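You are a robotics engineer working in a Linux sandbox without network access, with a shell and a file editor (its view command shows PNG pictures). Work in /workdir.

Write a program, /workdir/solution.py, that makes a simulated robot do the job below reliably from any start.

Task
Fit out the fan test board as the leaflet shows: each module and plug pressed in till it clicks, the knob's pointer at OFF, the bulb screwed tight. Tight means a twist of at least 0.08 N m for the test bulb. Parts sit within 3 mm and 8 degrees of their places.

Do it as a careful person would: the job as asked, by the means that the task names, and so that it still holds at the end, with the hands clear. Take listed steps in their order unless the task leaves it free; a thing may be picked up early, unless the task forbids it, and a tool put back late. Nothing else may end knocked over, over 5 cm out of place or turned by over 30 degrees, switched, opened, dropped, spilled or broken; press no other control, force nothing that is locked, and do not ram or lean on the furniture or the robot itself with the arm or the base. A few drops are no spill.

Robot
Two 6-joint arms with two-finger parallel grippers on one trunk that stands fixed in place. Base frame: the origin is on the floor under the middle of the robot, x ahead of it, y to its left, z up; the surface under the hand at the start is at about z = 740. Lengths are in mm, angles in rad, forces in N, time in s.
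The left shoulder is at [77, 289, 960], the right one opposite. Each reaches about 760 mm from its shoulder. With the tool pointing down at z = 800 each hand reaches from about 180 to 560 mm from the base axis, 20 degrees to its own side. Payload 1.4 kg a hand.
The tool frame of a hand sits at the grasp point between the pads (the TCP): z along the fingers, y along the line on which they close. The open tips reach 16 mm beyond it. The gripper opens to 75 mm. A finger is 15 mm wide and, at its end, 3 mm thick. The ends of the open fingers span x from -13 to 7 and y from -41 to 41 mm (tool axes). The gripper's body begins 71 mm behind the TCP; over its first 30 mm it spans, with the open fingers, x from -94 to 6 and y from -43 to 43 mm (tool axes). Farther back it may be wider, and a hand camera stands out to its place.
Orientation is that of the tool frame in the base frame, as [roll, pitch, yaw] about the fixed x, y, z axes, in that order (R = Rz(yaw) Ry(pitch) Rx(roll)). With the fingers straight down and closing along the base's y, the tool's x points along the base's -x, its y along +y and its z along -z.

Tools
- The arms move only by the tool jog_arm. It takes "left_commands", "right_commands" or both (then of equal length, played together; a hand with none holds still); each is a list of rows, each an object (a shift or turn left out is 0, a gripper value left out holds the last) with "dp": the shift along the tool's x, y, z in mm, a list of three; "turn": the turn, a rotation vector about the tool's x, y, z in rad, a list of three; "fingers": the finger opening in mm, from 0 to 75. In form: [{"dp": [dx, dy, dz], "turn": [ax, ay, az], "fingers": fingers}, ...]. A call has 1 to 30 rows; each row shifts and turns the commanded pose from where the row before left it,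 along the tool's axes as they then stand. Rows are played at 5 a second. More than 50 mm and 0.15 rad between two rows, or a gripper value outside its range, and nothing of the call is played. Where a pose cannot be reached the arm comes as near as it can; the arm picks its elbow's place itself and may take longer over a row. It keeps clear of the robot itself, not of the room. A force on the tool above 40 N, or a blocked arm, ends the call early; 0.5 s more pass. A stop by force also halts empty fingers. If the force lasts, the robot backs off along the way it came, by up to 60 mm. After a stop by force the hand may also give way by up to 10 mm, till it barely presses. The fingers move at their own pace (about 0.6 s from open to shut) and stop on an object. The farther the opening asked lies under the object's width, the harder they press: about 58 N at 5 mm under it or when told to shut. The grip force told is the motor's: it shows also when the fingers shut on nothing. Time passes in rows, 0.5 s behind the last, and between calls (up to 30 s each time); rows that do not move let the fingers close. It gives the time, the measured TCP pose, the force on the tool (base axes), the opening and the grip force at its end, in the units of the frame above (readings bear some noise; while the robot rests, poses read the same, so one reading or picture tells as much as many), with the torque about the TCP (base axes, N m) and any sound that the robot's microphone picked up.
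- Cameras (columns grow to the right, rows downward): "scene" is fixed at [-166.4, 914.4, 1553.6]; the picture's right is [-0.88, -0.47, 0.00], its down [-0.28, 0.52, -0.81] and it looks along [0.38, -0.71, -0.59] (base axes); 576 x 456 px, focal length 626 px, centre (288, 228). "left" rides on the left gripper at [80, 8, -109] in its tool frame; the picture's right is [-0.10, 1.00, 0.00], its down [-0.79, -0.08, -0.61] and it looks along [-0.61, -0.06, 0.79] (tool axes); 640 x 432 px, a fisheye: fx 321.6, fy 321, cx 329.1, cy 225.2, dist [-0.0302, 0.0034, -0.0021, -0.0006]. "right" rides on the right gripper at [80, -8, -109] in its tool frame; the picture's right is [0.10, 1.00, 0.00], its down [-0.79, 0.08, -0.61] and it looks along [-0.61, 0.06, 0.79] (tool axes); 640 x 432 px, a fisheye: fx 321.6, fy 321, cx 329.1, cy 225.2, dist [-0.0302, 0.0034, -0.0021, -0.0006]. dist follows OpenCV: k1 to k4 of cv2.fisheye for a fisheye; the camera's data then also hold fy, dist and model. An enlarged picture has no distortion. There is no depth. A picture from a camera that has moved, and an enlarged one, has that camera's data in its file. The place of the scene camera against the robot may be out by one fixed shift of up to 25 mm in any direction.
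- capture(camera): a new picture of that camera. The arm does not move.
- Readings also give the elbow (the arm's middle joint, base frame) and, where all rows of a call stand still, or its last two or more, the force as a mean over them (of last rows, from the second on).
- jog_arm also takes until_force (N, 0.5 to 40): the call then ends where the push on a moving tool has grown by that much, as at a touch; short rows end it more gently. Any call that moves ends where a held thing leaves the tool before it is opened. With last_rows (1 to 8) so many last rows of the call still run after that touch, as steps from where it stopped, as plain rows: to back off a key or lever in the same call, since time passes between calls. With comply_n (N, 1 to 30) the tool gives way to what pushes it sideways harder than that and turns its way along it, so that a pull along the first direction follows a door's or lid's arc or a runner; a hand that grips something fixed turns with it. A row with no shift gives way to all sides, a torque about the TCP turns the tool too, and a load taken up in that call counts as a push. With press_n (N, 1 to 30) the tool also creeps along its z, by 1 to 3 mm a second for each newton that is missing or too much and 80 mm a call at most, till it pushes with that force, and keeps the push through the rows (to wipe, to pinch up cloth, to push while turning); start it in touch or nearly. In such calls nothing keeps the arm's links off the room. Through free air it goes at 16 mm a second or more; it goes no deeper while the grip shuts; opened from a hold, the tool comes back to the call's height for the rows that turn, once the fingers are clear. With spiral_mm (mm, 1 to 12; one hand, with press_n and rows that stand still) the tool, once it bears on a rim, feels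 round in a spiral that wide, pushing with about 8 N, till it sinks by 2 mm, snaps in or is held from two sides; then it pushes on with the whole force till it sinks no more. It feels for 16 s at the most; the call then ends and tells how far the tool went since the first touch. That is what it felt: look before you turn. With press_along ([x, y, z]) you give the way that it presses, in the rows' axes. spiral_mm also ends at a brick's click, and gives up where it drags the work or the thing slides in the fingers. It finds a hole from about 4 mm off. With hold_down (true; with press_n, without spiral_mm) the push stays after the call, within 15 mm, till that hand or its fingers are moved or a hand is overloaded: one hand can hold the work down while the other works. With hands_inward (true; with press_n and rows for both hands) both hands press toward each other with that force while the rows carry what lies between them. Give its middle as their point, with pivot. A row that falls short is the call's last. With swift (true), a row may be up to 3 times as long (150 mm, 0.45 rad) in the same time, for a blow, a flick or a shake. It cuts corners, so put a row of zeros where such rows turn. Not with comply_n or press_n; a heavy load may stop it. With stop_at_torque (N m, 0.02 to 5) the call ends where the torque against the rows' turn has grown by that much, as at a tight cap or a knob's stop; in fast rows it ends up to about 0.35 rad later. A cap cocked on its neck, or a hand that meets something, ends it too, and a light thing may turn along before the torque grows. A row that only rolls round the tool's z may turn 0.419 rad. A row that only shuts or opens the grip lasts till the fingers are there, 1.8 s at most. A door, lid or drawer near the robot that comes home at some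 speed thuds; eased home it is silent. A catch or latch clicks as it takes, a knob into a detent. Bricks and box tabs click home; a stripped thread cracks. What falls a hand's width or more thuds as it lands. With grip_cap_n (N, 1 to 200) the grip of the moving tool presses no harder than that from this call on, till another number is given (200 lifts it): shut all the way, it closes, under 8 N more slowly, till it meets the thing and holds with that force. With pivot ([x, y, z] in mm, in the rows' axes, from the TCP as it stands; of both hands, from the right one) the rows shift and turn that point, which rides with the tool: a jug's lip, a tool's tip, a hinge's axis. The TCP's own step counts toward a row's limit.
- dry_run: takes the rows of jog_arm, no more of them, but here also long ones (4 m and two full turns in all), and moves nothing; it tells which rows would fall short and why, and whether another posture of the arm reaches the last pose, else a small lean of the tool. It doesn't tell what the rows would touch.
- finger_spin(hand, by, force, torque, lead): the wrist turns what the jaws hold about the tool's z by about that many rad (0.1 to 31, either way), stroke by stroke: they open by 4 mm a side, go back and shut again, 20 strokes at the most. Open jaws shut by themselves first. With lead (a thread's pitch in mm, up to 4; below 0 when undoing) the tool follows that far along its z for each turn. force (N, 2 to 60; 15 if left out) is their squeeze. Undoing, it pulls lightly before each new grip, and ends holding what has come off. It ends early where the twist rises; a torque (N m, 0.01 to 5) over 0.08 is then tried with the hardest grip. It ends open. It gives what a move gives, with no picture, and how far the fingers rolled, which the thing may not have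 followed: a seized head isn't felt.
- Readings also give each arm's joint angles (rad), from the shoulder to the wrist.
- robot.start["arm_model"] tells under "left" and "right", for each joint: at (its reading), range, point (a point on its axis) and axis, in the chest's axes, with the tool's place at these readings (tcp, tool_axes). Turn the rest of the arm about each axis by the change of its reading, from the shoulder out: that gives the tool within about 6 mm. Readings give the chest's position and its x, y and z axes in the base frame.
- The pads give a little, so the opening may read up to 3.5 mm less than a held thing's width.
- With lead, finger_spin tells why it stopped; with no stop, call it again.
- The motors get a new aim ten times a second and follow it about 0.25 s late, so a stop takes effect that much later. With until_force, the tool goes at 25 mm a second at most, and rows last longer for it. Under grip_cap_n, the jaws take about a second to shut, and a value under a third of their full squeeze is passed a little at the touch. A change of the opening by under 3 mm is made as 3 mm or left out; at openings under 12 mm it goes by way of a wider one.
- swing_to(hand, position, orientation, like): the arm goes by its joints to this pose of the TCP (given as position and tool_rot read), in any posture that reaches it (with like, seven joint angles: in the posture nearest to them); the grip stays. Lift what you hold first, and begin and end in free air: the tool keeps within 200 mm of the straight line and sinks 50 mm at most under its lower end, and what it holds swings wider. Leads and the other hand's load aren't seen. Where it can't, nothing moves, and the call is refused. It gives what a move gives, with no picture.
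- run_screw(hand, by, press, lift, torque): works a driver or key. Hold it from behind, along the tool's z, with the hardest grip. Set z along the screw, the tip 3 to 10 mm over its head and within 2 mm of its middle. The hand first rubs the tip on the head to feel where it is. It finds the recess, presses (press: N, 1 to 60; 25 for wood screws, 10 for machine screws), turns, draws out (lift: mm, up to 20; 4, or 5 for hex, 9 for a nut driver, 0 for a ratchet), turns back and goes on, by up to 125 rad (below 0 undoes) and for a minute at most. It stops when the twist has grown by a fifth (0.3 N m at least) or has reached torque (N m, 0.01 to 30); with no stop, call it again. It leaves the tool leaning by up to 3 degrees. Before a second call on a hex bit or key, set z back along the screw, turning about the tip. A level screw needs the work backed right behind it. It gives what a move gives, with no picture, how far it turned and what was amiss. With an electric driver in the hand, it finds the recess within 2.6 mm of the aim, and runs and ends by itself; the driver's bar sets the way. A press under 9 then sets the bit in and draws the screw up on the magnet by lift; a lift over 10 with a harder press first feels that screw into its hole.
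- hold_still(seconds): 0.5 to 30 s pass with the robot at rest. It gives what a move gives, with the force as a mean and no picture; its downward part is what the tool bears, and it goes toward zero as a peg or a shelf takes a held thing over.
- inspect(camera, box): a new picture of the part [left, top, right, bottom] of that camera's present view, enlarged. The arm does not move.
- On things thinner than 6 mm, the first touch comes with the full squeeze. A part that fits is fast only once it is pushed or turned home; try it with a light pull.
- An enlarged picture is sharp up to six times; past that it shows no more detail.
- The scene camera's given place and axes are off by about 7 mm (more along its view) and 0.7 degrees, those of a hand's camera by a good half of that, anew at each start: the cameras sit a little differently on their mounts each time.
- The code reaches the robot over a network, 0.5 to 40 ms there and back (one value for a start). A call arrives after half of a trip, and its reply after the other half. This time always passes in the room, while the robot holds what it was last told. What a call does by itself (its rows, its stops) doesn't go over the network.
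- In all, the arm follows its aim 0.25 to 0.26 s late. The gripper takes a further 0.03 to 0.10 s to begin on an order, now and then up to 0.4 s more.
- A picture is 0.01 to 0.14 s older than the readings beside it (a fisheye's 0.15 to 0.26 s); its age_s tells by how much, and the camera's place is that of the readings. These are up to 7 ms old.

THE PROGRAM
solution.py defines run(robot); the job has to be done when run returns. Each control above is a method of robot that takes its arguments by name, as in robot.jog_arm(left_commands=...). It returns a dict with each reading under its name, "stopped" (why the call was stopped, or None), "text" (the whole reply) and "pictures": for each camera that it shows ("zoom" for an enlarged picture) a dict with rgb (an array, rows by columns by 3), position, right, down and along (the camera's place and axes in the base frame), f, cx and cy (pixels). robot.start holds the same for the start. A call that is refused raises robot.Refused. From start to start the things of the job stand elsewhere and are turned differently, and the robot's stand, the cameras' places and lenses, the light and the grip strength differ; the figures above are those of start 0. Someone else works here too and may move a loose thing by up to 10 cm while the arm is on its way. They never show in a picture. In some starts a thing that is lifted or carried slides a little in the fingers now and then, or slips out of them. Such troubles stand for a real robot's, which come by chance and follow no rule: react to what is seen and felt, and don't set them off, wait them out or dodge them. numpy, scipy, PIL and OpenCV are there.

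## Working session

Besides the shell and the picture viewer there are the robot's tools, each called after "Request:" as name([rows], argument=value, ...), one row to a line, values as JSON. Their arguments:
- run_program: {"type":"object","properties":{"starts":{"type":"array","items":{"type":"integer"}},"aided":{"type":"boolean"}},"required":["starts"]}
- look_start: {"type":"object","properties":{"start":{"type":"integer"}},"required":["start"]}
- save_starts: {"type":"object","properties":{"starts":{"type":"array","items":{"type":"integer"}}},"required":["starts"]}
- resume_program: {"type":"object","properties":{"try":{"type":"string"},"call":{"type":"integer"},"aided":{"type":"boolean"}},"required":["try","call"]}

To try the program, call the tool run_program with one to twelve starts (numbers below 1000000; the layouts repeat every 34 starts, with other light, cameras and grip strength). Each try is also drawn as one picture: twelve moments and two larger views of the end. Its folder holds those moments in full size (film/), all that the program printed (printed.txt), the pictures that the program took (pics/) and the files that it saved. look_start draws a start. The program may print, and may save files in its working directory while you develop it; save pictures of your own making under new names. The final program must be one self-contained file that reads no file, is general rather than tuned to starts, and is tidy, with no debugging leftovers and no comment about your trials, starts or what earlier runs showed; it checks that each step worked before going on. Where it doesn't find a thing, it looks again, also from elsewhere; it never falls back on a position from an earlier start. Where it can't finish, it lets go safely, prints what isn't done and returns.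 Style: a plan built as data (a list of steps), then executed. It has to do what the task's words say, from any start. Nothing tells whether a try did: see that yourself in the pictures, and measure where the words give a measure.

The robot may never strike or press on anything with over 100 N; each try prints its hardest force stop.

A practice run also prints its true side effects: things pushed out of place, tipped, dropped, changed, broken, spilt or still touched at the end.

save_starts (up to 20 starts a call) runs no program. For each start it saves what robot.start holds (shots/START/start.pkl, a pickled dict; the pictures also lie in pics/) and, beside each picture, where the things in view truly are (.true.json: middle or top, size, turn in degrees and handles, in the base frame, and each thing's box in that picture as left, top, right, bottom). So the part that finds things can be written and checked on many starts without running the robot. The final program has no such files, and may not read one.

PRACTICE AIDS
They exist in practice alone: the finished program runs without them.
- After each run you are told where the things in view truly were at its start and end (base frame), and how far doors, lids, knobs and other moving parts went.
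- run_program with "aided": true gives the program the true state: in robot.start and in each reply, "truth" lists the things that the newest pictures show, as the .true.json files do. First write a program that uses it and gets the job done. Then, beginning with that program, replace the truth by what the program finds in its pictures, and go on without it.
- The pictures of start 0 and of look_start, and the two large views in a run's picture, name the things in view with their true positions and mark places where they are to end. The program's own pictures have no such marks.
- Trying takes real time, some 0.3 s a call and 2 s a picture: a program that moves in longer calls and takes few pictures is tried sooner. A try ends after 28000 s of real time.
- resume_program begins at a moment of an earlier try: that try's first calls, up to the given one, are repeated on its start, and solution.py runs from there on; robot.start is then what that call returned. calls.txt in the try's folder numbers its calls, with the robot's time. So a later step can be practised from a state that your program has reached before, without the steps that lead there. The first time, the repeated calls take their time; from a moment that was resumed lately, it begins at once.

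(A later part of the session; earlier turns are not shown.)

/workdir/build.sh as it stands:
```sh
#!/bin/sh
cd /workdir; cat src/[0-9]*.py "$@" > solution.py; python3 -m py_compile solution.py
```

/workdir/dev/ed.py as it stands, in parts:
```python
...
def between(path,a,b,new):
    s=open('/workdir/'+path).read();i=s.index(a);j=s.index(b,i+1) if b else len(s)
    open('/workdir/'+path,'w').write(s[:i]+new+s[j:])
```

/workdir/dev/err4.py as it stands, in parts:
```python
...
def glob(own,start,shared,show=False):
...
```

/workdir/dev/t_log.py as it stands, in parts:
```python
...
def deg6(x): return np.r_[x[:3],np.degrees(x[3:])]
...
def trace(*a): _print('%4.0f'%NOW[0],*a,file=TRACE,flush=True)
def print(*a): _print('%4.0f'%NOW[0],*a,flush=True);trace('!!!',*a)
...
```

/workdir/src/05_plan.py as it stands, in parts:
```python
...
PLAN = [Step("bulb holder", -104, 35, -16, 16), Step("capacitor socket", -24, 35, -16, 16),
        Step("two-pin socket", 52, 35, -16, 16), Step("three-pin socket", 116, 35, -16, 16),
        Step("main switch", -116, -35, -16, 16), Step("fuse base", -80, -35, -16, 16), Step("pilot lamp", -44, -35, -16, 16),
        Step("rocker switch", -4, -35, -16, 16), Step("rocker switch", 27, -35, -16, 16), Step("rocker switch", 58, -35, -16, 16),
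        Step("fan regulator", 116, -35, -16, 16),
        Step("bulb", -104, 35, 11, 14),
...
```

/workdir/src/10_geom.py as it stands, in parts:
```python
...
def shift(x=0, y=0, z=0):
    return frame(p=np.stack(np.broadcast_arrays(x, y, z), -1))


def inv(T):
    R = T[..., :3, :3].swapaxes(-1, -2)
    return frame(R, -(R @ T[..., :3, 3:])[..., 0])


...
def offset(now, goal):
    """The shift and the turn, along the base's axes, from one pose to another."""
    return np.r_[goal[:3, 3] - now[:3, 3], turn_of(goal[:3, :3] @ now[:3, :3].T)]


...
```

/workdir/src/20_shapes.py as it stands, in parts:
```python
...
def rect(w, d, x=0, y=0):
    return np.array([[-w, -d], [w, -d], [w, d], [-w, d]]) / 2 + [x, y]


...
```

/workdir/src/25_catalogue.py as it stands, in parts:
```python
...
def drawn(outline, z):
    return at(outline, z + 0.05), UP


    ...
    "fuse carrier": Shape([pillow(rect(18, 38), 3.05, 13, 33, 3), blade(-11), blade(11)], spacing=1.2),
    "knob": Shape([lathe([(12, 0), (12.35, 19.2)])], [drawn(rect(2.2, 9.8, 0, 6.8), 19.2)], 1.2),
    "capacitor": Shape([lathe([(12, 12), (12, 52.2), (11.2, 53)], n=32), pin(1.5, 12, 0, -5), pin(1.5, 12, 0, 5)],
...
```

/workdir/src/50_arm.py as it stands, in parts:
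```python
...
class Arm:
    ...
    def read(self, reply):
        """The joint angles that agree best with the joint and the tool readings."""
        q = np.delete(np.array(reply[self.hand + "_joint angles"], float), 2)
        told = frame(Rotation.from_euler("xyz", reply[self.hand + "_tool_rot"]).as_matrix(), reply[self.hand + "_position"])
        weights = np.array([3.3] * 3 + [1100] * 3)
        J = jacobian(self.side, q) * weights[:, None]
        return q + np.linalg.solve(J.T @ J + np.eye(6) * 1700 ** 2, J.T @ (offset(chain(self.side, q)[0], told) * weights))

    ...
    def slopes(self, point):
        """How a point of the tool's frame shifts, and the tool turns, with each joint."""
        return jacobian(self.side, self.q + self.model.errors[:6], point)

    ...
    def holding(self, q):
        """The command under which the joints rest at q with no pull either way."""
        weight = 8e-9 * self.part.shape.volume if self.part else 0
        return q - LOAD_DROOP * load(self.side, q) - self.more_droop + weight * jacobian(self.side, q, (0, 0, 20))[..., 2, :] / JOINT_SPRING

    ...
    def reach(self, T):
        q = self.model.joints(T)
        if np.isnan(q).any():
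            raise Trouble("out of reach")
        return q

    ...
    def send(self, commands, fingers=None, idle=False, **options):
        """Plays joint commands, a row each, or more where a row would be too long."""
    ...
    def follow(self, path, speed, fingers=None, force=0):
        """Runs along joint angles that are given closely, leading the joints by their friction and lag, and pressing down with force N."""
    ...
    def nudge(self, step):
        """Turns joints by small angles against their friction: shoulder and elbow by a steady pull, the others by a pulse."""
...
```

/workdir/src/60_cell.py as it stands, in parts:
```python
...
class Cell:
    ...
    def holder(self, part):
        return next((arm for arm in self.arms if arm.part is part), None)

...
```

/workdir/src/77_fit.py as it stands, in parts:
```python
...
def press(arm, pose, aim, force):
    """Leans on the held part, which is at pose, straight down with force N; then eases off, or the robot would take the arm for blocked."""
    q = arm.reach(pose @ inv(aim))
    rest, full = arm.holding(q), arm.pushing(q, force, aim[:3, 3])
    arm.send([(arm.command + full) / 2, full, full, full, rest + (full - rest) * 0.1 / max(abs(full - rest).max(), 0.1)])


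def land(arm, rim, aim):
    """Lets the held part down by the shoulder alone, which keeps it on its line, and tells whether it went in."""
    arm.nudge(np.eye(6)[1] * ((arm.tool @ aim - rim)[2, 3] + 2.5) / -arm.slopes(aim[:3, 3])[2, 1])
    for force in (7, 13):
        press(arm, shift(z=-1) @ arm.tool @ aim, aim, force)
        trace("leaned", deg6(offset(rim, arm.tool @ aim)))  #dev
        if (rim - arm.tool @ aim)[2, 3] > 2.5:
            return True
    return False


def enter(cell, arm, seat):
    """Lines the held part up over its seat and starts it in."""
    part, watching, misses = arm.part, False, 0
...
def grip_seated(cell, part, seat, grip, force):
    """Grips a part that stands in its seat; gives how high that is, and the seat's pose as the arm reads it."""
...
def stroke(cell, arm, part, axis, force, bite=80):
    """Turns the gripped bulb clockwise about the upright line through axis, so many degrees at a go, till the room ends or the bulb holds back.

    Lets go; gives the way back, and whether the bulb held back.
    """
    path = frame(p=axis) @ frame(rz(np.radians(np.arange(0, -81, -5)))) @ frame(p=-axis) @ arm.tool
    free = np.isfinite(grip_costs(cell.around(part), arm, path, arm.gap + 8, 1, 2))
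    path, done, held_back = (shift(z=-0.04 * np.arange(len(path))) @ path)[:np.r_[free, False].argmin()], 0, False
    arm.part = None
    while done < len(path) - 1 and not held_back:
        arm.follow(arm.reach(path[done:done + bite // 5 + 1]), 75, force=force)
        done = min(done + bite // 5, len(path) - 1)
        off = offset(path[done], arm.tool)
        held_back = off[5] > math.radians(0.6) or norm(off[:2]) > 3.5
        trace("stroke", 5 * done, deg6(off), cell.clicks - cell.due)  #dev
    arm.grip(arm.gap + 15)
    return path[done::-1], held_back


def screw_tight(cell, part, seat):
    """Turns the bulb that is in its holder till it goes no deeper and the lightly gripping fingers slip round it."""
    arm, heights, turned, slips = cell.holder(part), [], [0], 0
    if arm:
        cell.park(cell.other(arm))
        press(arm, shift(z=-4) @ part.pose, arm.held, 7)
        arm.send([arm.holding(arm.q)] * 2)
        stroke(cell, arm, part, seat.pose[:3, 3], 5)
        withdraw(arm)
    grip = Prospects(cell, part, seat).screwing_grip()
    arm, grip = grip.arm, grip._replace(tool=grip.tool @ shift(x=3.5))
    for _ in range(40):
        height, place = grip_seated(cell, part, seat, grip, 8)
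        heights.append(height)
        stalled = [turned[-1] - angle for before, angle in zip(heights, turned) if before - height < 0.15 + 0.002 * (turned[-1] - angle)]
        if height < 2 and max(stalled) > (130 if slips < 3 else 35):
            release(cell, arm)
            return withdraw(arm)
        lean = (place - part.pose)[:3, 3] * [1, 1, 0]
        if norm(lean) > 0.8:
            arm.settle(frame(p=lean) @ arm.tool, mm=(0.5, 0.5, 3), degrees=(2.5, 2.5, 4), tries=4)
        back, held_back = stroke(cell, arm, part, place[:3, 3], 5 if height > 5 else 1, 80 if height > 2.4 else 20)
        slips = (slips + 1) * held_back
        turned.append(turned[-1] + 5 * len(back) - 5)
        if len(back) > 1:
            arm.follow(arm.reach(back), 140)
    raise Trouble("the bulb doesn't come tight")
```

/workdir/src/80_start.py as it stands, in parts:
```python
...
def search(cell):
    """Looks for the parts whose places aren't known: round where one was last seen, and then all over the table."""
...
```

```bash
cd /workdir && cat src/50_arm.py
```

```text
# ---------------------------------------------------------------- moving an arm

JOINT_DRAG = np.radians([0.55, 0.66, 0.3, 1.15, 1.25, 0.9])
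LOAD_DRAG = np.radians([0, 0.105, 0.13, 0.2, 0.2, 0])
LOAD_DROOP = np.radians([0, 0.028, 0.035, 0, 0, 0])
JOINT_STICK = np.radians([0.3, 0.2, 0.15, 0.8, 0.6, 0.6])
NUDGE_GAIN = np.array([0.65, 1, 1, 0.52, 0.48, 0.5])
JOINT_LAG = np.array([0.06, 0.06, 0.06, 0.15, 0.15, 0.15])
JOINT_SPRING = np.array([80, 80, 80, 10, 10, 10])
GEAR_PLAY = np.radians([0.18, 0, 0, 0, 0, 0])
ROW_TIME, ROW_GRAIN = 0.2, np.repeat([0.1, 1e-4], 3)


class Trouble(Exception):
    """A step didn't go as it should."""


class Arm:
    """One arm with its hand and camera. Poses are true ones, joint angles are as they read at ease."""

    def __init__(self, robot, hand):
        self.robot, self.hand, self.side = robot, hand, SIDES[hand]
        self.model = Calibration(self.side)
        self.lens, self.white = robot.start["pictures"][hand], np.ones(3)
        self.q = self.command = self.read(robot.start)
        self.flank, self.more_drag, self.more_droop = np.zeros((3, 6))
        self.stick = np.array([JOINT_STICK, JOINT_STICK])
        self.gap, self.reply = robot.start[hand + "_grip_width"], robot.start
        self.told = chain(self.side, self.q)[0]
        self.part, self.held, self.first_held = None, np.eye(4), None
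        self.pinched, self.strikes, self.clicks = 0.0, 0, 0

    def read(self, reply):
        """The joint angles that agree best with the joint and the tool readings."""
        q = np.delete(np.array(reply[self.hand + "_joint angles"], float), 2)
        told = frame(Rotation.from_euler("xyz", reply[self.hand + "_tool_rot"]).as_matrix(), reply[self.hand + "_position"])
        weights = np.array([3.3] * 3 + [1100] * 3)
        J = jacobian(self.side, q) * weights[:, None]
        return q + np.linalg.solve(J.T @ J + np.eye(6) * 1700 ** 2, J.T @ (offset(chain(self.side, q)[0], told) * weights))

    def note(self, reply, idle=False):
        """Takes in a reply. Motors that pull read ahead of their links; idle joints are known to have stayed."""
        q = self.read(reply)
        lead = self.command - self.holding(q)
        q = q - GEAR_PLAY * np.tanh(lead / math.radians(0.16)) - GEAR_GIVE * JOINT_SPRING * lead
        self.q = np.where(idle & (abs(q - self.q) < math.radians(0.15)), self.q, q)
        self.gap, self.reply = reply[self.hand + "_grip_width"], reply
        self.listen(reply)
        if self.part:
            self.part.pose = self.tool @ self.held

    def listen(self, reply):
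        """Counts the parts that are heard to snap in, less those that pop out again."""
        sounds = str(reply.get("heard"))
        self.clicks += sounds.count("snap") - sounds.count("pop")

    @property
    def tool(self):
        return self.model.tool(self.q)

    @property
    def slipped(self):
        return self.part is not None and self.gap < self.pinched - 7

    @property
    def doubt(self):
        """How much farther off things may seem than they are, as a nearly straight arm lies short of its readings."""
        points = chain(self.side, self.q)[1]
        return 12 * stretch(self.q) * unit(points[3] - points[1])

    def slopes(self, point):
        """How a point of the tool's frame shifts, and the tool turns, with each joint."""
        return jacobian(self.side, self.q + self.model.errors[:6], point)

    def drag(self, q):
        """How far each joint trails its command."""
        return JOINT_DRAG + LOAD_DRAG * abs(load(self.side, q))

    def holding(self, q):
        """The command under which the joints rest at q with no pull either way."""
        weight = 8e-9 * self.part.shape.volume if self.part else 0
        return q - LOAD_DROOP * load(self.side, q) - self.more_droop + weight * jacobian(self.side, q, (0, 0, 20))[..., 2, :] / JOINT_SPRING

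    def pushing(self, q, force, point=(0, 0, 8)):
        """The command under which the tool, held at q, presses down with force N through a point of its frame."""
        levers = jacobian(self.side, q + self.model.errors[:6], point)[..., 2, :] / 1000
        return self.holding(q) - force * levers * (1 / JOINT_SPRING + GEAR_GIVE)

    def resting(self, q, way):
        """The command that holds q with the play taken up on the flank that the last motion, which went this way, has left."""
        self.flank = np.where(abs(way) > 0.5, np.sign(way), self.flank)
        return self.holding(q) + 1.9 * GEAR_PLAY * self.flank

    def reach(self, T):
        q = self.model.joints(T)
        if np.isnan(q).any():
            raise Trouble("out of reach")
        return q

    def row(self, pose):
        """The row that takes the robot's commanded pose to pose. The robot rounds it, which mustn't add up."""
        step = (twist_of(inv(self.told) @ pose) / ROW_GRAIN).round() * ROW_GRAIN
        self.told = self.told @ twist(step)
        return {"dp": step[:3].tolist(), "turn": step[3:].tolist()}

    def send(self, commands, fingers=None, idle=False, **options):
        """Plays joint commands, a row each, or more where a row would be too long."""
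        commands = np.array([self.command, *commands])
        poses = chain(self.side, commands)[0]
        steps = twist_of(inv(poses[:-1]) @ poses[1:])
        counts = 1 + np.maximum(norm(steps[:, :3]) / 43, norm(steps[:, 3:]) / 0.13).astype(int)
        commands = np.vstack([np.linspace(a, b, n + 1)[1:] for a, b, n in zip(commands, commands[1:], counts)])
        for batch in np.array_split(commands, math.ceil(len(commands) / 30)):
            rows = [self.row(pose) for pose in chain(self.side, batch)[0]]
            if fingers is not None:
                rows[0]["fingers"] = float(fingers)
            reply = self.robot.jog_arm(**{self.hand + "_commands": rows}, **options)
            fault = reply["stopped"] or ("out of reach" in reply["text"] and "it can't go there")
            self.command = self.holding(self.read(reply)) if fault else batch[-1]
            self.note(reply, idle)
            if fault:
                self.anchor()
                raise Trouble(f"the {self.hand} arm was stopped: {fault}")
            if self.slipped:
                raise Trouble(f"the {self.part.kind} has slipped out")

    def anchor(self):
        """Sets the robot's commanded pose, which rows only shift and turn, to a known one where the arm is."""
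        self.command = self.holding(self.q)
        T = chain(self.side, self.command)[0]
        position, angles = T[:3, 3].round(1), Rotation.from_matrix(T[:3, :3]).as_euler("xyz").round(4)
        self.told = frame(Rotation.from_euler("xyz", angles).as_matrix(), position)
        with suppress(self.robot.Refused):
            self.note(self.robot.swing_to(hand=self.hand, position=position.tolist(), orientation=angles.tolist(),
                                          like=np.insert(self.command, 2, 0).tolist()))

    def follow(self, path, speed, fingers=None, force=0):
        """Runs along joint angles that are given closely, leading the joints by their friction and lag, and pressing down with force N."""
        poses = chain(self.side, path)[0]
        steps = twist_of(inv(poses[:-1]) @ poses[1:])
        length = np.r_[0, np.cumsum(np.max([norm(steps[:, :3]), 330 * norm(steps[:, 3:]), 260 * abs(np.diff(path, axis=0)).max(1)], 0))]
        count = 3 + int(length[-1] / (speed * ROW_TIME))
        strides = np.minimum(np.minimum(np.arange(count), np.arange(count)[::-1]) + 0.7, 3)
        marks = np.r_[0, np.cumsum(strides)] / strides.sum() * length[-1]
        path = np.array([np.interp(marks, length, column) for column in path.T]).T
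        rate = np.diff(path, axis=0) / ROW_TIME
        way = np.tanh(np.diff(path, axis=0) / strides[:, None] * strides.sum() / math.radians(0.2))
        commands = self.pushing(path[1:], force) + way * (self.drag(path[1:]) + self.more_drag)
        commands[:-1] += (rate[:-1] + rate[1:]) / 2 * JOINT_LAG
        self.send([*commands, commands[-1], self.resting(path[-1], way[-1])], fingers)
        if speed > 35 and not force:
            self.learn(way[-1] * (abs(way[-1]) > 0.9), path[-1], 0.2)

    def glide(self, goal, speed=60.0, fingers=None):
        """Moves the tool straight to the pose goal."""
        self.follow(self.reach(between(self.tool, goal, np.linspace(0, 1, 12))), speed, fingers)

    def learn(self, way, goal, rate):
        """Takes a shortfall in free air as a sign of more friction, or of a pull against that way."""
        short = rate / 2 * np.clip(way * (goal - self.q), -0.006, 0.006)
        self.more_drag = np.clip(self.more_drag + short, -0.3 * JOINT_DRAG - 0.002, 0.4 * JOINT_DRAG + 0.002)
        self.more_droop = np.clip(self.more_droop - way * short, -0.005, 0.005)

    def nudge(self, step):
        """Turns joints by small angles against their friction: shoulder and elbow by a steady pull, the others by a pulse."""
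        way, before = np.sign(step) * (abs(step) > math.radians(0.04)), self.q
        entries, steady = ((way > 0) * 1, np.arange(6)), (way != 0) & (NUDGE_GAIN == 1)
        kick = self.holding(before) + way * (self.drag(before) + self.stick[entries] + abs(step) / NUDGE_GAIN)
        pull, kick = np.where(steady, kick, self.resting(before, 0 * way)), np.where(way != 0, kick, self.resting(before, 0 * way))
        self.send([pull] * (2 if steady.any() else 0) + [kick] + [self.resting(before + way * abs(step), way)] * 2, idle=way == 0)
        moved = way * (self.q - before)
        lesson = np.clip(0.5 * (abs(step) - moved) / NUDGE_GAIN + 0.002 * (moved < 0.0006), -0.006, 0.006)
        self.stick[entries] = np.clip(self.stick[entries] + abs(way) * lesson, JOINT_STICK - 0.01, JOINT_STICK + 0.018)

    def settle(self, goal, held=np.eye(4), mm=(0.7, 0.7, 1.2), degrees=(1, 1, 0.8), tries=6, slant=(0, 0)):
        """Nudges the arm till the frame held, given in the tool's, is at goal within mm and degrees along the base's axes.

        With slant, the goal shifts sideways by so much for each mm that the frame is too high.
        """
        weights = np.diag(1 / np.r_[mm, np.radians(degrees)])
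        weights[:2, 2] = -np.divide(slant, mm[:2])
        for attempt in range(tries + 1):
            off = weights @ offset(self.tool @ held, goal)
            if abs(off).max() < 1 or attempt == tries:
                return abs(off).max()
            J = weights @ self.slopes(held[:3, 3])
            for joints in ([3], [4], [3, 4], [3, 4, 5], [0, 3, 4, 5], [1, 3, 4, 5], [2, 3, 4, 5], [0, 1, 3, 4, 5], range(6)):
                step = np.zeros(6)
                step[joints] = np.linalg.solve(J[:, joints].T @ J[:, joints] + np.eye(len(joints)) * 30 ** 2, J[:, joints].T @ off)
                if abs(off - J @ step).max() < 0.7:
                    break
            self.nudge(step)

    def grip(self, opening, force=200):
        self.send([self.command], np.clip(opening, 0, 75), grip_cap_n=force)

    def shoot(self, points):
        """An enlarged picture that takes in the points, as far as the camera sees them. A nearly straight arm is slow to come to rest."""
        if stretch(self.q) > 0.15:
            self.note(self.robot.hold_still(seconds=1))
        c = apply(inv(self.tool @ self.model.mount), points)
        aside = np.minimum(np.arctan2(norm(c[:, :2]), c[:, 2]), 0.8)
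        uv = unit(c[:, :2]) * (aside * self.lens["f"])[:, None] + [self.lens["cx"], self.lens["cy"]]
        size = np.array(self.lens["rgb"].shape[1::-1])
        low = np.clip(uv.min(0), 0, size - 40)
        box = np.r_[low, np.clip(uv.max(0), low + 40, size)].round().astype(int)
        reply = self.robot.inspect(camera=self.hand, box=box.tolist())
        self.listen(reply)
        return View(reply["pictures"]["zoom"], self.tool @ self.model.mount, finger_covers(self.tool, self.gap, 1.0), self.white)


def lazy_route(nodes, passable):
    """The shortest way from the first node to the second, trying only the links that it would take."""
    cost, tried = cdist(nodes * [1.6, 1.6, 1.2, 1, 1, 1], nodes * [1.6, 1.6, 1.2, 1, 1, 1]) + 0.5, set()
    for _ in range(150):
        before = dijkstra(cost, indices=1, return_predecessors=True)[1]
        if before[0] < 0:
            break
        way = [0]
        while way[-1] != 1:
            way.append(before[way[-1]])
        for a, b in zip(way, way[1:]):
            if (a, b) not in tried and not passable(nodes[a], nodes[b]):
                cost[a, b] = cost[b, a] = 0
                break
            tried.add((a, b))
        else:
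            return way
    return None
```

```bash
cd /workdir && python3 - <<'EOF'
import glob,re,numpy as np
for f in sorted(glob.glob('runs/03[2-5]_*/trace.txt')):
    out=[];g=''
    L=open(f).read().split('\n')
    inb=False
    for i,l in enumerate(L):
        if '===== ' in l: inb=l.endswith('bulb')
        if 'pop' in l and 'stroke' not in L[i+1]: out.append('POP(%s)'%L[i+1][:40])
        m=re.search(r'stroke (\d+) \[(.*)\] (-?\d)',l)
        if m:
            x=np.array(m.group(2).split(),float)
            if x[5]>.6 or np.hypot(*x[:2])>3.5 or int(m.group(3))<0: out.append('%s:%.1f/%.1f%s'%(m.group(1),x[5],np.hypot(*x[:2]),'*' if 'pop' in L[i-1] else ''))
    print(f.split('/')[1],' '.join(out))
EOF
awk '/===== bulb$/,/===== fuse carrier/' runs/035_start21/trace.txt | head -40 | cut -c1-130
```

```text
032_start0 60:0.9/1.2 20:1.1/1.9 20:1.0/1.9
032_start1 60:0.7/0.1 20:1.5/3.5 20:0.9/2.0
032_start11 40:0.7/0.2 20:1.0/2.0 20:0.9/4.2
032_start12 POP( 871 leaned [-0.4  0.5 -6.2 -0.  -0.1 -0) 25:-0.0/0.6 60:0.9/0.5 20:0.8/1.3 20:1.1/1.0
032_start17 80:1.0/1.3 20:0.8/1.5 20:1.0/2.4
032_start18 POP( 760 leaned [-0.7  1.5 -6.   0.5  1.1  0) 25:0.4/1.2 80:-0.0/0.8 80:-0.0/1.0 80:-0.2/1.4 80:-0.1/1.4 80:-0.2/0.4 80:0.1/0.6 80:0.0/1.2 20:0.0/1.0 40:0.2/0.6 60:0.1/0.4 80:-0.2/0.8 20:0.1/1.0 40:0.2/0.9 60:0.9/0.8 20:1.4/4.1 20:0.6/3.1 40:0.8/2.9
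032_start19 POP( 708 leaned [-0.9  0.9 -5.6  0.2  0.7  0) 80:0.0/0.4 20:0.7/2.7 20:0.9/0.3 20:1.4/5.2
032_start2 40:0.8/0.5 20:2.1/3.1 20:1.0/2.3
032_start5 POP( 732 leaned [-0.  -1.  -6.6  0.2  0.5  0) 25:0.2/0.7 60:0.7/1.5 20:1.0/1.7 20:0.7/2.4
032_start6 20:1.3/5.8* 20:1.3/5.2
032_start7 POP(1486 leaned [-1.3 -1.2 -7.5 -0.3  0.6 -0) 5:0.3/0.2 80:1.0/0.6 20:0.6/2.2* 20:1.0/3.0
032_start9 60:1.0/1.3 20:0.9/0.3 20:0.7/0.8
033_start17 
034_start1 
034_start17 
034_start5 
035_start20 80:0.8/2.9 20:0.8/1.8 20:0.8/2.8
035_start21 POP( 757 leaned [-2.2  0.7 -5.4 -0.1  1.3  0) 15:-0.1/0.2 80:0.7/1.7 20:0.9/1.1 20:0.7/0.9 20:0.8/1.6
035_start22 20:0.9/3.3 20:0.7/1.0
035_start23 80:1.5/0.3 20:1.2/1.7 20:1.7/2.7 20:1.0/1.4 20:0.9/4.8
035_start24 20:1.8/2.1* 20:0.9/1.3 20:1.0/2.3
035_start25 20:0.7/0.7 20:0.9/3.0 20:1.5/3.6* 20:1.3/3.2
035_start26 80:1.4/2.1* 20:0.7/2.2 20:1.7/2.6*
035_start27 60:0.8/1.0 20:1.2/2.8 20:1.0/0.9 20:0.9/2.3
035_start28 80:0.7/0.8 20:0.9/0.7 20:0.7/2.5
035_start29 60:0.7/1.6 20:0.8/3.3 20:1.0/4.4
 720 ===== bulb
 720 bulb right cost 0.4 30@-11 w44 
 726 locate 0.83 shown 1.00 [-1.2  0.1 -0.8  0.1  0.2 -1.1]
 735 at grip [ 0.5  0.1 -0.1  0.  -0.1  0. ] 59.8 44.0
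 738 held 0.67 shown 0.86 [-0.3  0.  -0.5  0.1 -0.4  0.1] 
 738 carry ['enter 0.4']
 746 reg 0.79 [ 1.2 -1.   1.1  0.2  0.1 -0.1]
 746 held 0.68 shown 0.86 [-0.   0.1  0.  -0.   0.   0. ] 
 746 seen [-1.3  2.5 17.3  0.3 -0.2  0. ]
 750 settled 0.5 [ 0.4  0.3  1.   0.1 -0.2 -0. ]
 750 reg 0.79 [0.  0.1 1.3 0.2 0.1 0.1]
 750 held 0.72 shown 0.86 [ 0.  -0.  -0.1  0.   0.  -0. ] 
 750 seen [-0.9  1.7  1.3  0.1 -0.2  0. ]
 753 settled 0.4 [ 0.3  0.2  0.8  0.6  0.4 -0.1]
 753 reg 0.80 [-0.3  0.6  1.4  0.2  0.2  0.1]
 753 held 0.73 shown 0.86 [ 0. -0. -0. -0.  0.  0.] 
 753 seen [-0.2  0.9  0.8  0.6  0.4 -0. ]
 754 settled 0.6 [ 0.3  0.4  0.9  0.5  0.3 -0.1]
 757 HEARD pop
 757 leaned [-2.2  0.7 -5.4 -0.1  1.3  0. ]
 762 stroke 15 [ 0.2  0.  -0.4 -0.   0.1 -0.1] -1
 777 reg 0.79 [ 0.5  0.2  0.5 -0.   0.2  0. ]
 777 in seat 0.72 shown 0.82 [ 0.1 -0.   6.6 -0.3 -0.3 -0. ]
 781 at grip [ 0.1 -0.3  0.5 -0.2  0.   0. ] 59.8 44.0
 791 stroke 80 [-0.7 -0.3 -0.4 -0.1  0.2  0. ] 0
 797 reg 0.79 [ 0.3  0.2  0.7 -0.   0.2 -0. ]
 797 in seat 0.77 shown 0.81 [-0.1  0.   6.1 -0.1  0.3  0. ]
 800 at grip [ 0.1 -0.3 -0.8  0.   0.  -0.1] 58.5 44.0
 810 stroke 80 [-0.3 -0.7 -0.8 -0.2  0.3  0.1] 0
 816 reg 0.80 [ 0.5 -0.1  0.6 -0.1  0.2  0. ]
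 816 in seat 0.80 shown 0.80 [-0.1  0.   5.3 -0.2 -0.  -0. ]
 819 at grip [ 0.   0.5 -0.6  0.2  0.1  0. ] 58.5 44.0
 829 stroke 80 [-0.8 -0.7 -0.5  0.1  0.5 -0.1] 0
 835 reg 0.80 [ 0.6  0.1  0.9 -0.1  0.2  0.1]
 835 in seat 0.81 shown 0.80 [-0.   0.   4.7 -0.2 -0.3  0. ]
 838 at grip [-0.5 -0.8  0.2 -0.   0.2 -0.1] 58.5 44.0
 848 stroke 80 [-0.1 -0.6 -0.3  0.  -0.   0.3] 0
 853 reg 0.80 [ 0.3 -0.2  0.4 -0.   0.3  0.1]
 853 in seat 0.81 shown 0.80 [ 0.   0.   3.9 -0.2 -0.4  0. ]
 857 at grip [-0.3 -0.7 -0.2  0.1  0.  -0. ] 58.5 44.0
```

```bash
cd /workdir && python3 - <<'EOF'
import glob,re,numpy as np
for f in sorted(glob.glob('runs/03[2-5]_*/trace.txt')):
    L=open(f).read().split('\n')
    inb=False
    for i,l in enumerate(L):
        if '===== ' in l: inb=l.endswith('bulb')
        if inb and re.search(r'bulb (left|right) cost',l): g=l.split('cost')[1]
        if inb and 'leaned' in l:
            s=[x for x in L[i-3:i] if 'settled' in x]
            n=[x for x in L[i:i+8] if 'in seat' in x];st=[x for x in L[i:i+4] if 'stroke' in x]
            print(f.split('/')[1][:3],f.split('start')[1][:2].strip('/').ljust(2),'POP' if 'pop' in L[i-1] else '   ',g.split()[1].ljust(8),s[-1].split('[')[1] if s else '',l.split('[')[1],n[0].split('[')[1] if n else '',st[0][11:15] if st else '')
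EOF
cat dev/t_x8.py
```

```text
032 0      44@28     0.2 -0.4 -0.7 -0.2  0.   0.8] -1.5  0.6 -6.6 -0.7  0.6  1. ]  0.1  0.1  7.3 -0.  -0.4  0. ]  20 
032 1      44@-60    0.5  0.4 -0.1  0.2 -0.5  0.1] -1.3  2.6 -0.8  0.  -0.2  0.3] -0.2 -0.1  6.1 -0.5  1.4  0. ]  15 
032 1      44@-60    0.5  0.4 -0.1  0.2 -0.5  0.1] -3.5 -1.2 -7.1 -0.3  0.6  0.3] -0.2 -0.1  6.1 -0.5  1.4  0. ]  15 
032 11     37@43     0.3 -0.1  0.1  0.2  0.1  0.1] -1.2 -1.1 -7.  -0.5  0.9  0.2]  0.2  0.1  7.2  0.2 -0.4 -0. ]  30 
032 12     45@0      0.4  0.   0.6  0.2 -0.5 -0.2] -0.4  1.2 -0.4 -0.  -0.2  0.1] -0.3 -0.2  6.  -0.5  1.4  0.1]  25 
032 12 POP 45@0      0.4  0.   0.6  0.2 -0.5 -0.2] -0.4  0.5 -6.2 -0.  -0.1 -0. ] -0.3 -0.2  6.  -0.5  1.4  0.1]  25 
032 17     30@0      0.1  0.  -0.8 -0.1 -0.1  0.1] -1.4 -1.4 -2.2 -0.5  0.1  0.2]  0.1 -0.   6.2 -0.2  0.3 -0. ]  20 
032 17     30@0      0.1  0.  -0.8 -0.1 -0.1  0.1] -2.1 -1.4 -5.4 -0.8  0.1  0.3]  0.1 -0.   6.2 -0.2  0.3 -0. ]  20 
032 18 POP 28@-83h   0.6 -0.   1.3 -0.  -0.1  0.1] -0.7  1.5 -6.   0.5  1.1  0.2] -0.1 -0.1  7.5 -0.4  0.7  0. ]  25 
032 19     15@-25    0.6 -0.2  1.3 -0.2 -0.1  0.1] -0.3  1.  -1.7 -0.   0.5  0.2]  0.   0.1  6.6  0.  -0.5  0. ]  80 
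032 19 POP 15@-25    0.6 -0.2  1.3 -0.2 -0.1  0.1] -0.9  0.9 -5.6  0.2  0.7  0. ]  0.   0.1  6.6  0.  -0.5  0. ]  80 
032 2      37@40     0.1  0.2  0.6 -0.  -0.3 -0. ] -2.3 -0.7 -6.3 -0.8  0.5  0.1]  0.1  0.1  7.1 -0.  -0.5 -0. ]  35 
032 5  POP 42@3      0.1  0.1  0.3 -0.  -0.1  0.2] -0.  -1.  -6.6  0.2  0.5  0.2]  0.1  0.1  7.2  0.1 -0.7  0. ]  25 
032 6      37@64    -0.4  0.  -1.3 -0.8  0.9  0. ] -1.1 -1.5 -3.  -1.4  1.3 -0.1]  0.1 -0.   5.6 -0.6  0.5  0. ]  50 
032 7  POP 59@29    -0.1  0.1 -0.3  0.1 -0.1 -0. ] -1.3 -1.2 -7.5 -0.3  0.6 -0.1] -0.2 -0.1  6.2  0.   1.   0. ]  5 [
032 9      52@42     0.2  0.1  0.8  0.4 -0.4 -0. ]  1.1 -0.7  1.1  0.1 -0.3 -0.1]  
032 9      52@42     0.2  0.1  0.8  0.4 -0.4 -0. ]  1.4 -0.8  1.   0.1 -0.4 -0.1]  
032 9      52@42    -0.4 -0.4 -0.6 -0.2  0.4  0.1] -0.6 -0.2 -0.7 -0.5  0.5  0.2] -0.   0.   7.4 -0.  -0.6 -0. ]  20 
032 9      52@42    -0.4 -0.4 -0.6 -0.2  0.4  0.1] -1.2 -1.5 -7.  -0.9  0.7  0.1] -0.   0.   7.4 -0.  -0.6 -0. ]  20 
035 20     53@-31    0.4  0.3  1.9  0.1 -0.3 -0.1] -2.3  0.1 -3.5 -0.5  0.4  0.2]  0.1 -0.1  6.4 -0.3  0.3 -0. ]  10 
035 21 POP 30@-11    0.3  0.4  0.9  0.5  0.3 -0.1] -2.2  0.7 -5.4 -0.1  1.3  0. ]  0.1 -0.   6.6 -0.3 -0.3 -0. ]  15 
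035 22     29@-90   -0.1 -0.  -1.1 -0.2 -0.3  0.5] -1.4 -0.4 -1.7 -0.2  0.1  0.4] -0.2 -0.3  6.1 -1.   1.4  0. ]  25 
035 22     29@-90   -0.1 -0.  -1.1 -0.2 -0.3  0.5] -1.4  0.1 -6.  -0.1  0.3  0.5] -0.2 -0.3  6.1 -1.   1.4  0. ]  25 
035 23     45@-29    0.4  0.1  0.2  0.3 -0.4 -0.3]  0.9 -1.7 -3.5 -0.1  0.1 -0.4] -0.2 -0.1  6.3 -0.5  1.4  0. ]  10 
035 24     30@60    -0.4  0.  -0.6 -0.3  0.1 -0. ] -0.4 -0.1 -5.4 -0.8  0.4 -0.1]  0.  -0.   5.8 -0.2  0.6 -0. ]  70 
035 25     45@-27    0.1  0.2  0.1 -0.1  0.1 -0.1] -1.6 -0.3 -6.8  0.3  1.1 -0.3] -0.2 -0.1  6.6 -0.1  0.4  0.1]  60 
035 26     59@9     0.1 0.1 0.7 0.4 0.4 0.3] -1.   1.5 -6.7  0.   1.   0.7] -0.1 -0.1  6.7 -0.5  0.5  0.1]  15 
035 27     52@2      0.1  0.4  0.8  0.1 -0.  -0. ]  1.4 -1.9 -5.6 -0.   0.2 -0.2]  0.   0.1  7.   0.1 -0.1 -0. ]  25 
035 28     42@-3    -0.8 -0.  -1.1 -0.2  0.2  0. ]  0.  -0.6 -6.8 -0.2  0.5  0. ] -0.1 -0.1  6.1 -0.4  0.3  0. ]  80 
035 29     52@34     0.   0.1  0.7 -0.3 -0.1 -0.2] -2.6 -0.5  0.4 -0.9  0.4 -0.1]  
035 29     52@34     0.   0.1  0.7 -0.3 -0.1 -0.2] -2.1  0.6 -0.2 -0.7  0.2 -0. ]  
035 29     52@34     0.1  0.5  1.2  0.1 -0.  -0.1] -1.  -1.1 -6.6 -0.6  0.7 -0.1]  0.1  0.1  7.   0.2 -0.1  0. ]  20 
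USE_CACHE=True
PLAN_=PLAN;_perform=perform
def perform(cell,step):
    if PLAN.index(step) in {'8':(1,5,12,14,15),'7':(1,14)}[START]: _perform(cell,step)
```

```bash
cd /workdir && for k in 20 21 22 23 24 25 26 27 28 29; do cp runs/035_start$k/found.pkl tmp/found$k.pkl; done
cat > dev/_e.py <<'EOF'
from dev.ed import *
sub('src/25_catalogue.py','[drawn(rect(2.2, 9.8, 0, 6.8), 19.2)]','[drawn(rect(2.3, 9.9, 0, 6.85), 19.6)]',1)
sub('src/77_fit.py','''    """Lets the held part down by the shoulder alone, which keeps it on its line, and tells whether it went in."""
    arm.nudge(np.eye(6)[1] * ((arm.tool @ aim - rim)[2, 3] + 2.5) / -arm.slopes(aim[:3, 3])[2, 1])
''','''    """Lets the held part down by the shoulder alone, which keeps it on its line, and tells whether it went in.

    The bulb finds its own way, and is eased down, as a jolt on the thread loosens its holder.
    """
    if arm.part.kind == "bulb":
        arm.follow(arm.reach(between(arm.tool, shift(z=-7.5) @ rim @ inv(aim), np.linspace(0, 1, 8))), 8, force=1)
        trace("eased", deg6(offset(rim, arm.tool @ aim)))  #dev
        if (rim - arm.tool @ aim)[2, 3] > 4:
            return True
    else:
        arm.nudge(np.eye(6)[1] * ((arm.tool @ aim - rim)[2, 3] + 2.5) / -arm.slopes(aim[:3, 3])[2, 1])
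''',1)
sub('src/77_fit.py','''        press(arm, shift(z=-4) @ part.pose, arm.held, 7)
        arm.send([arm.holding(arm.q)] * 2)
''','',1)
sub('src/77_fit.py','''arm, heights, turned, slips = cell.holder(part), [], [0], 0''','''arm, heights, turned, slips, stalled = cell.holder(part), [], [0], 0, 0''',1)
sub('src/77_fit.py','''grip_seated(cell, part, seat, grip, 8)''','''grip_seated(cell, part, seat, grip, 6 if stalled < 75 else 8)''',1)
sub('src/77_fit.py','''        stalled = [turned[-1] - angle for before, angle in zip(heights, turned) if before - height < 0.15 + 0.002 * (turned[-1] - angle)]
        if height < 2 and max(stalled) > (130 if slips < 3 else 35):''','''        stalled = max(turned[-1] - angle for before, angle in zip(heights, turned) if before - height < 0.15 + 0.002 * (turned[-1] - angle))
        if height < 2 and stalled > (200 if slips < 3 else 35):''',1)
sub('src/77_fit.py','math.radians(0.6) or','math.radians(0.55) or',1)
EOF
python3 -m dev._e && cat > dev/t_x9.py <<'EOF'
USE_CACHE=True
_perform=perform
def perform(cell,step):
    if PLAN.index(step) in (0,11): _perform(cell,step)
EOF
cat dev/t_go.py; ./build.sh dev/t_log.py dev/t_x9.py
```

```text
_perform=perform
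def perform(cell,step):
    try: _perform(cell,step)
    except Exception as e:
        import traceback
        print('FAILED',step.kind,repr(e) if isinstance(e,Trouble) else traceback.format_exc())
        for arm in cell.arms:
            if arm.part:
                try: lay_aside(cell,arm)
                except Trouble: raise e
```

```bash
cd /workdir && echo 'def shut_in(cell): return None' >> dev/t_x9.py && ./build.sh dev/t_log.py dev/t_x9.py
```

```text
(no output)
```

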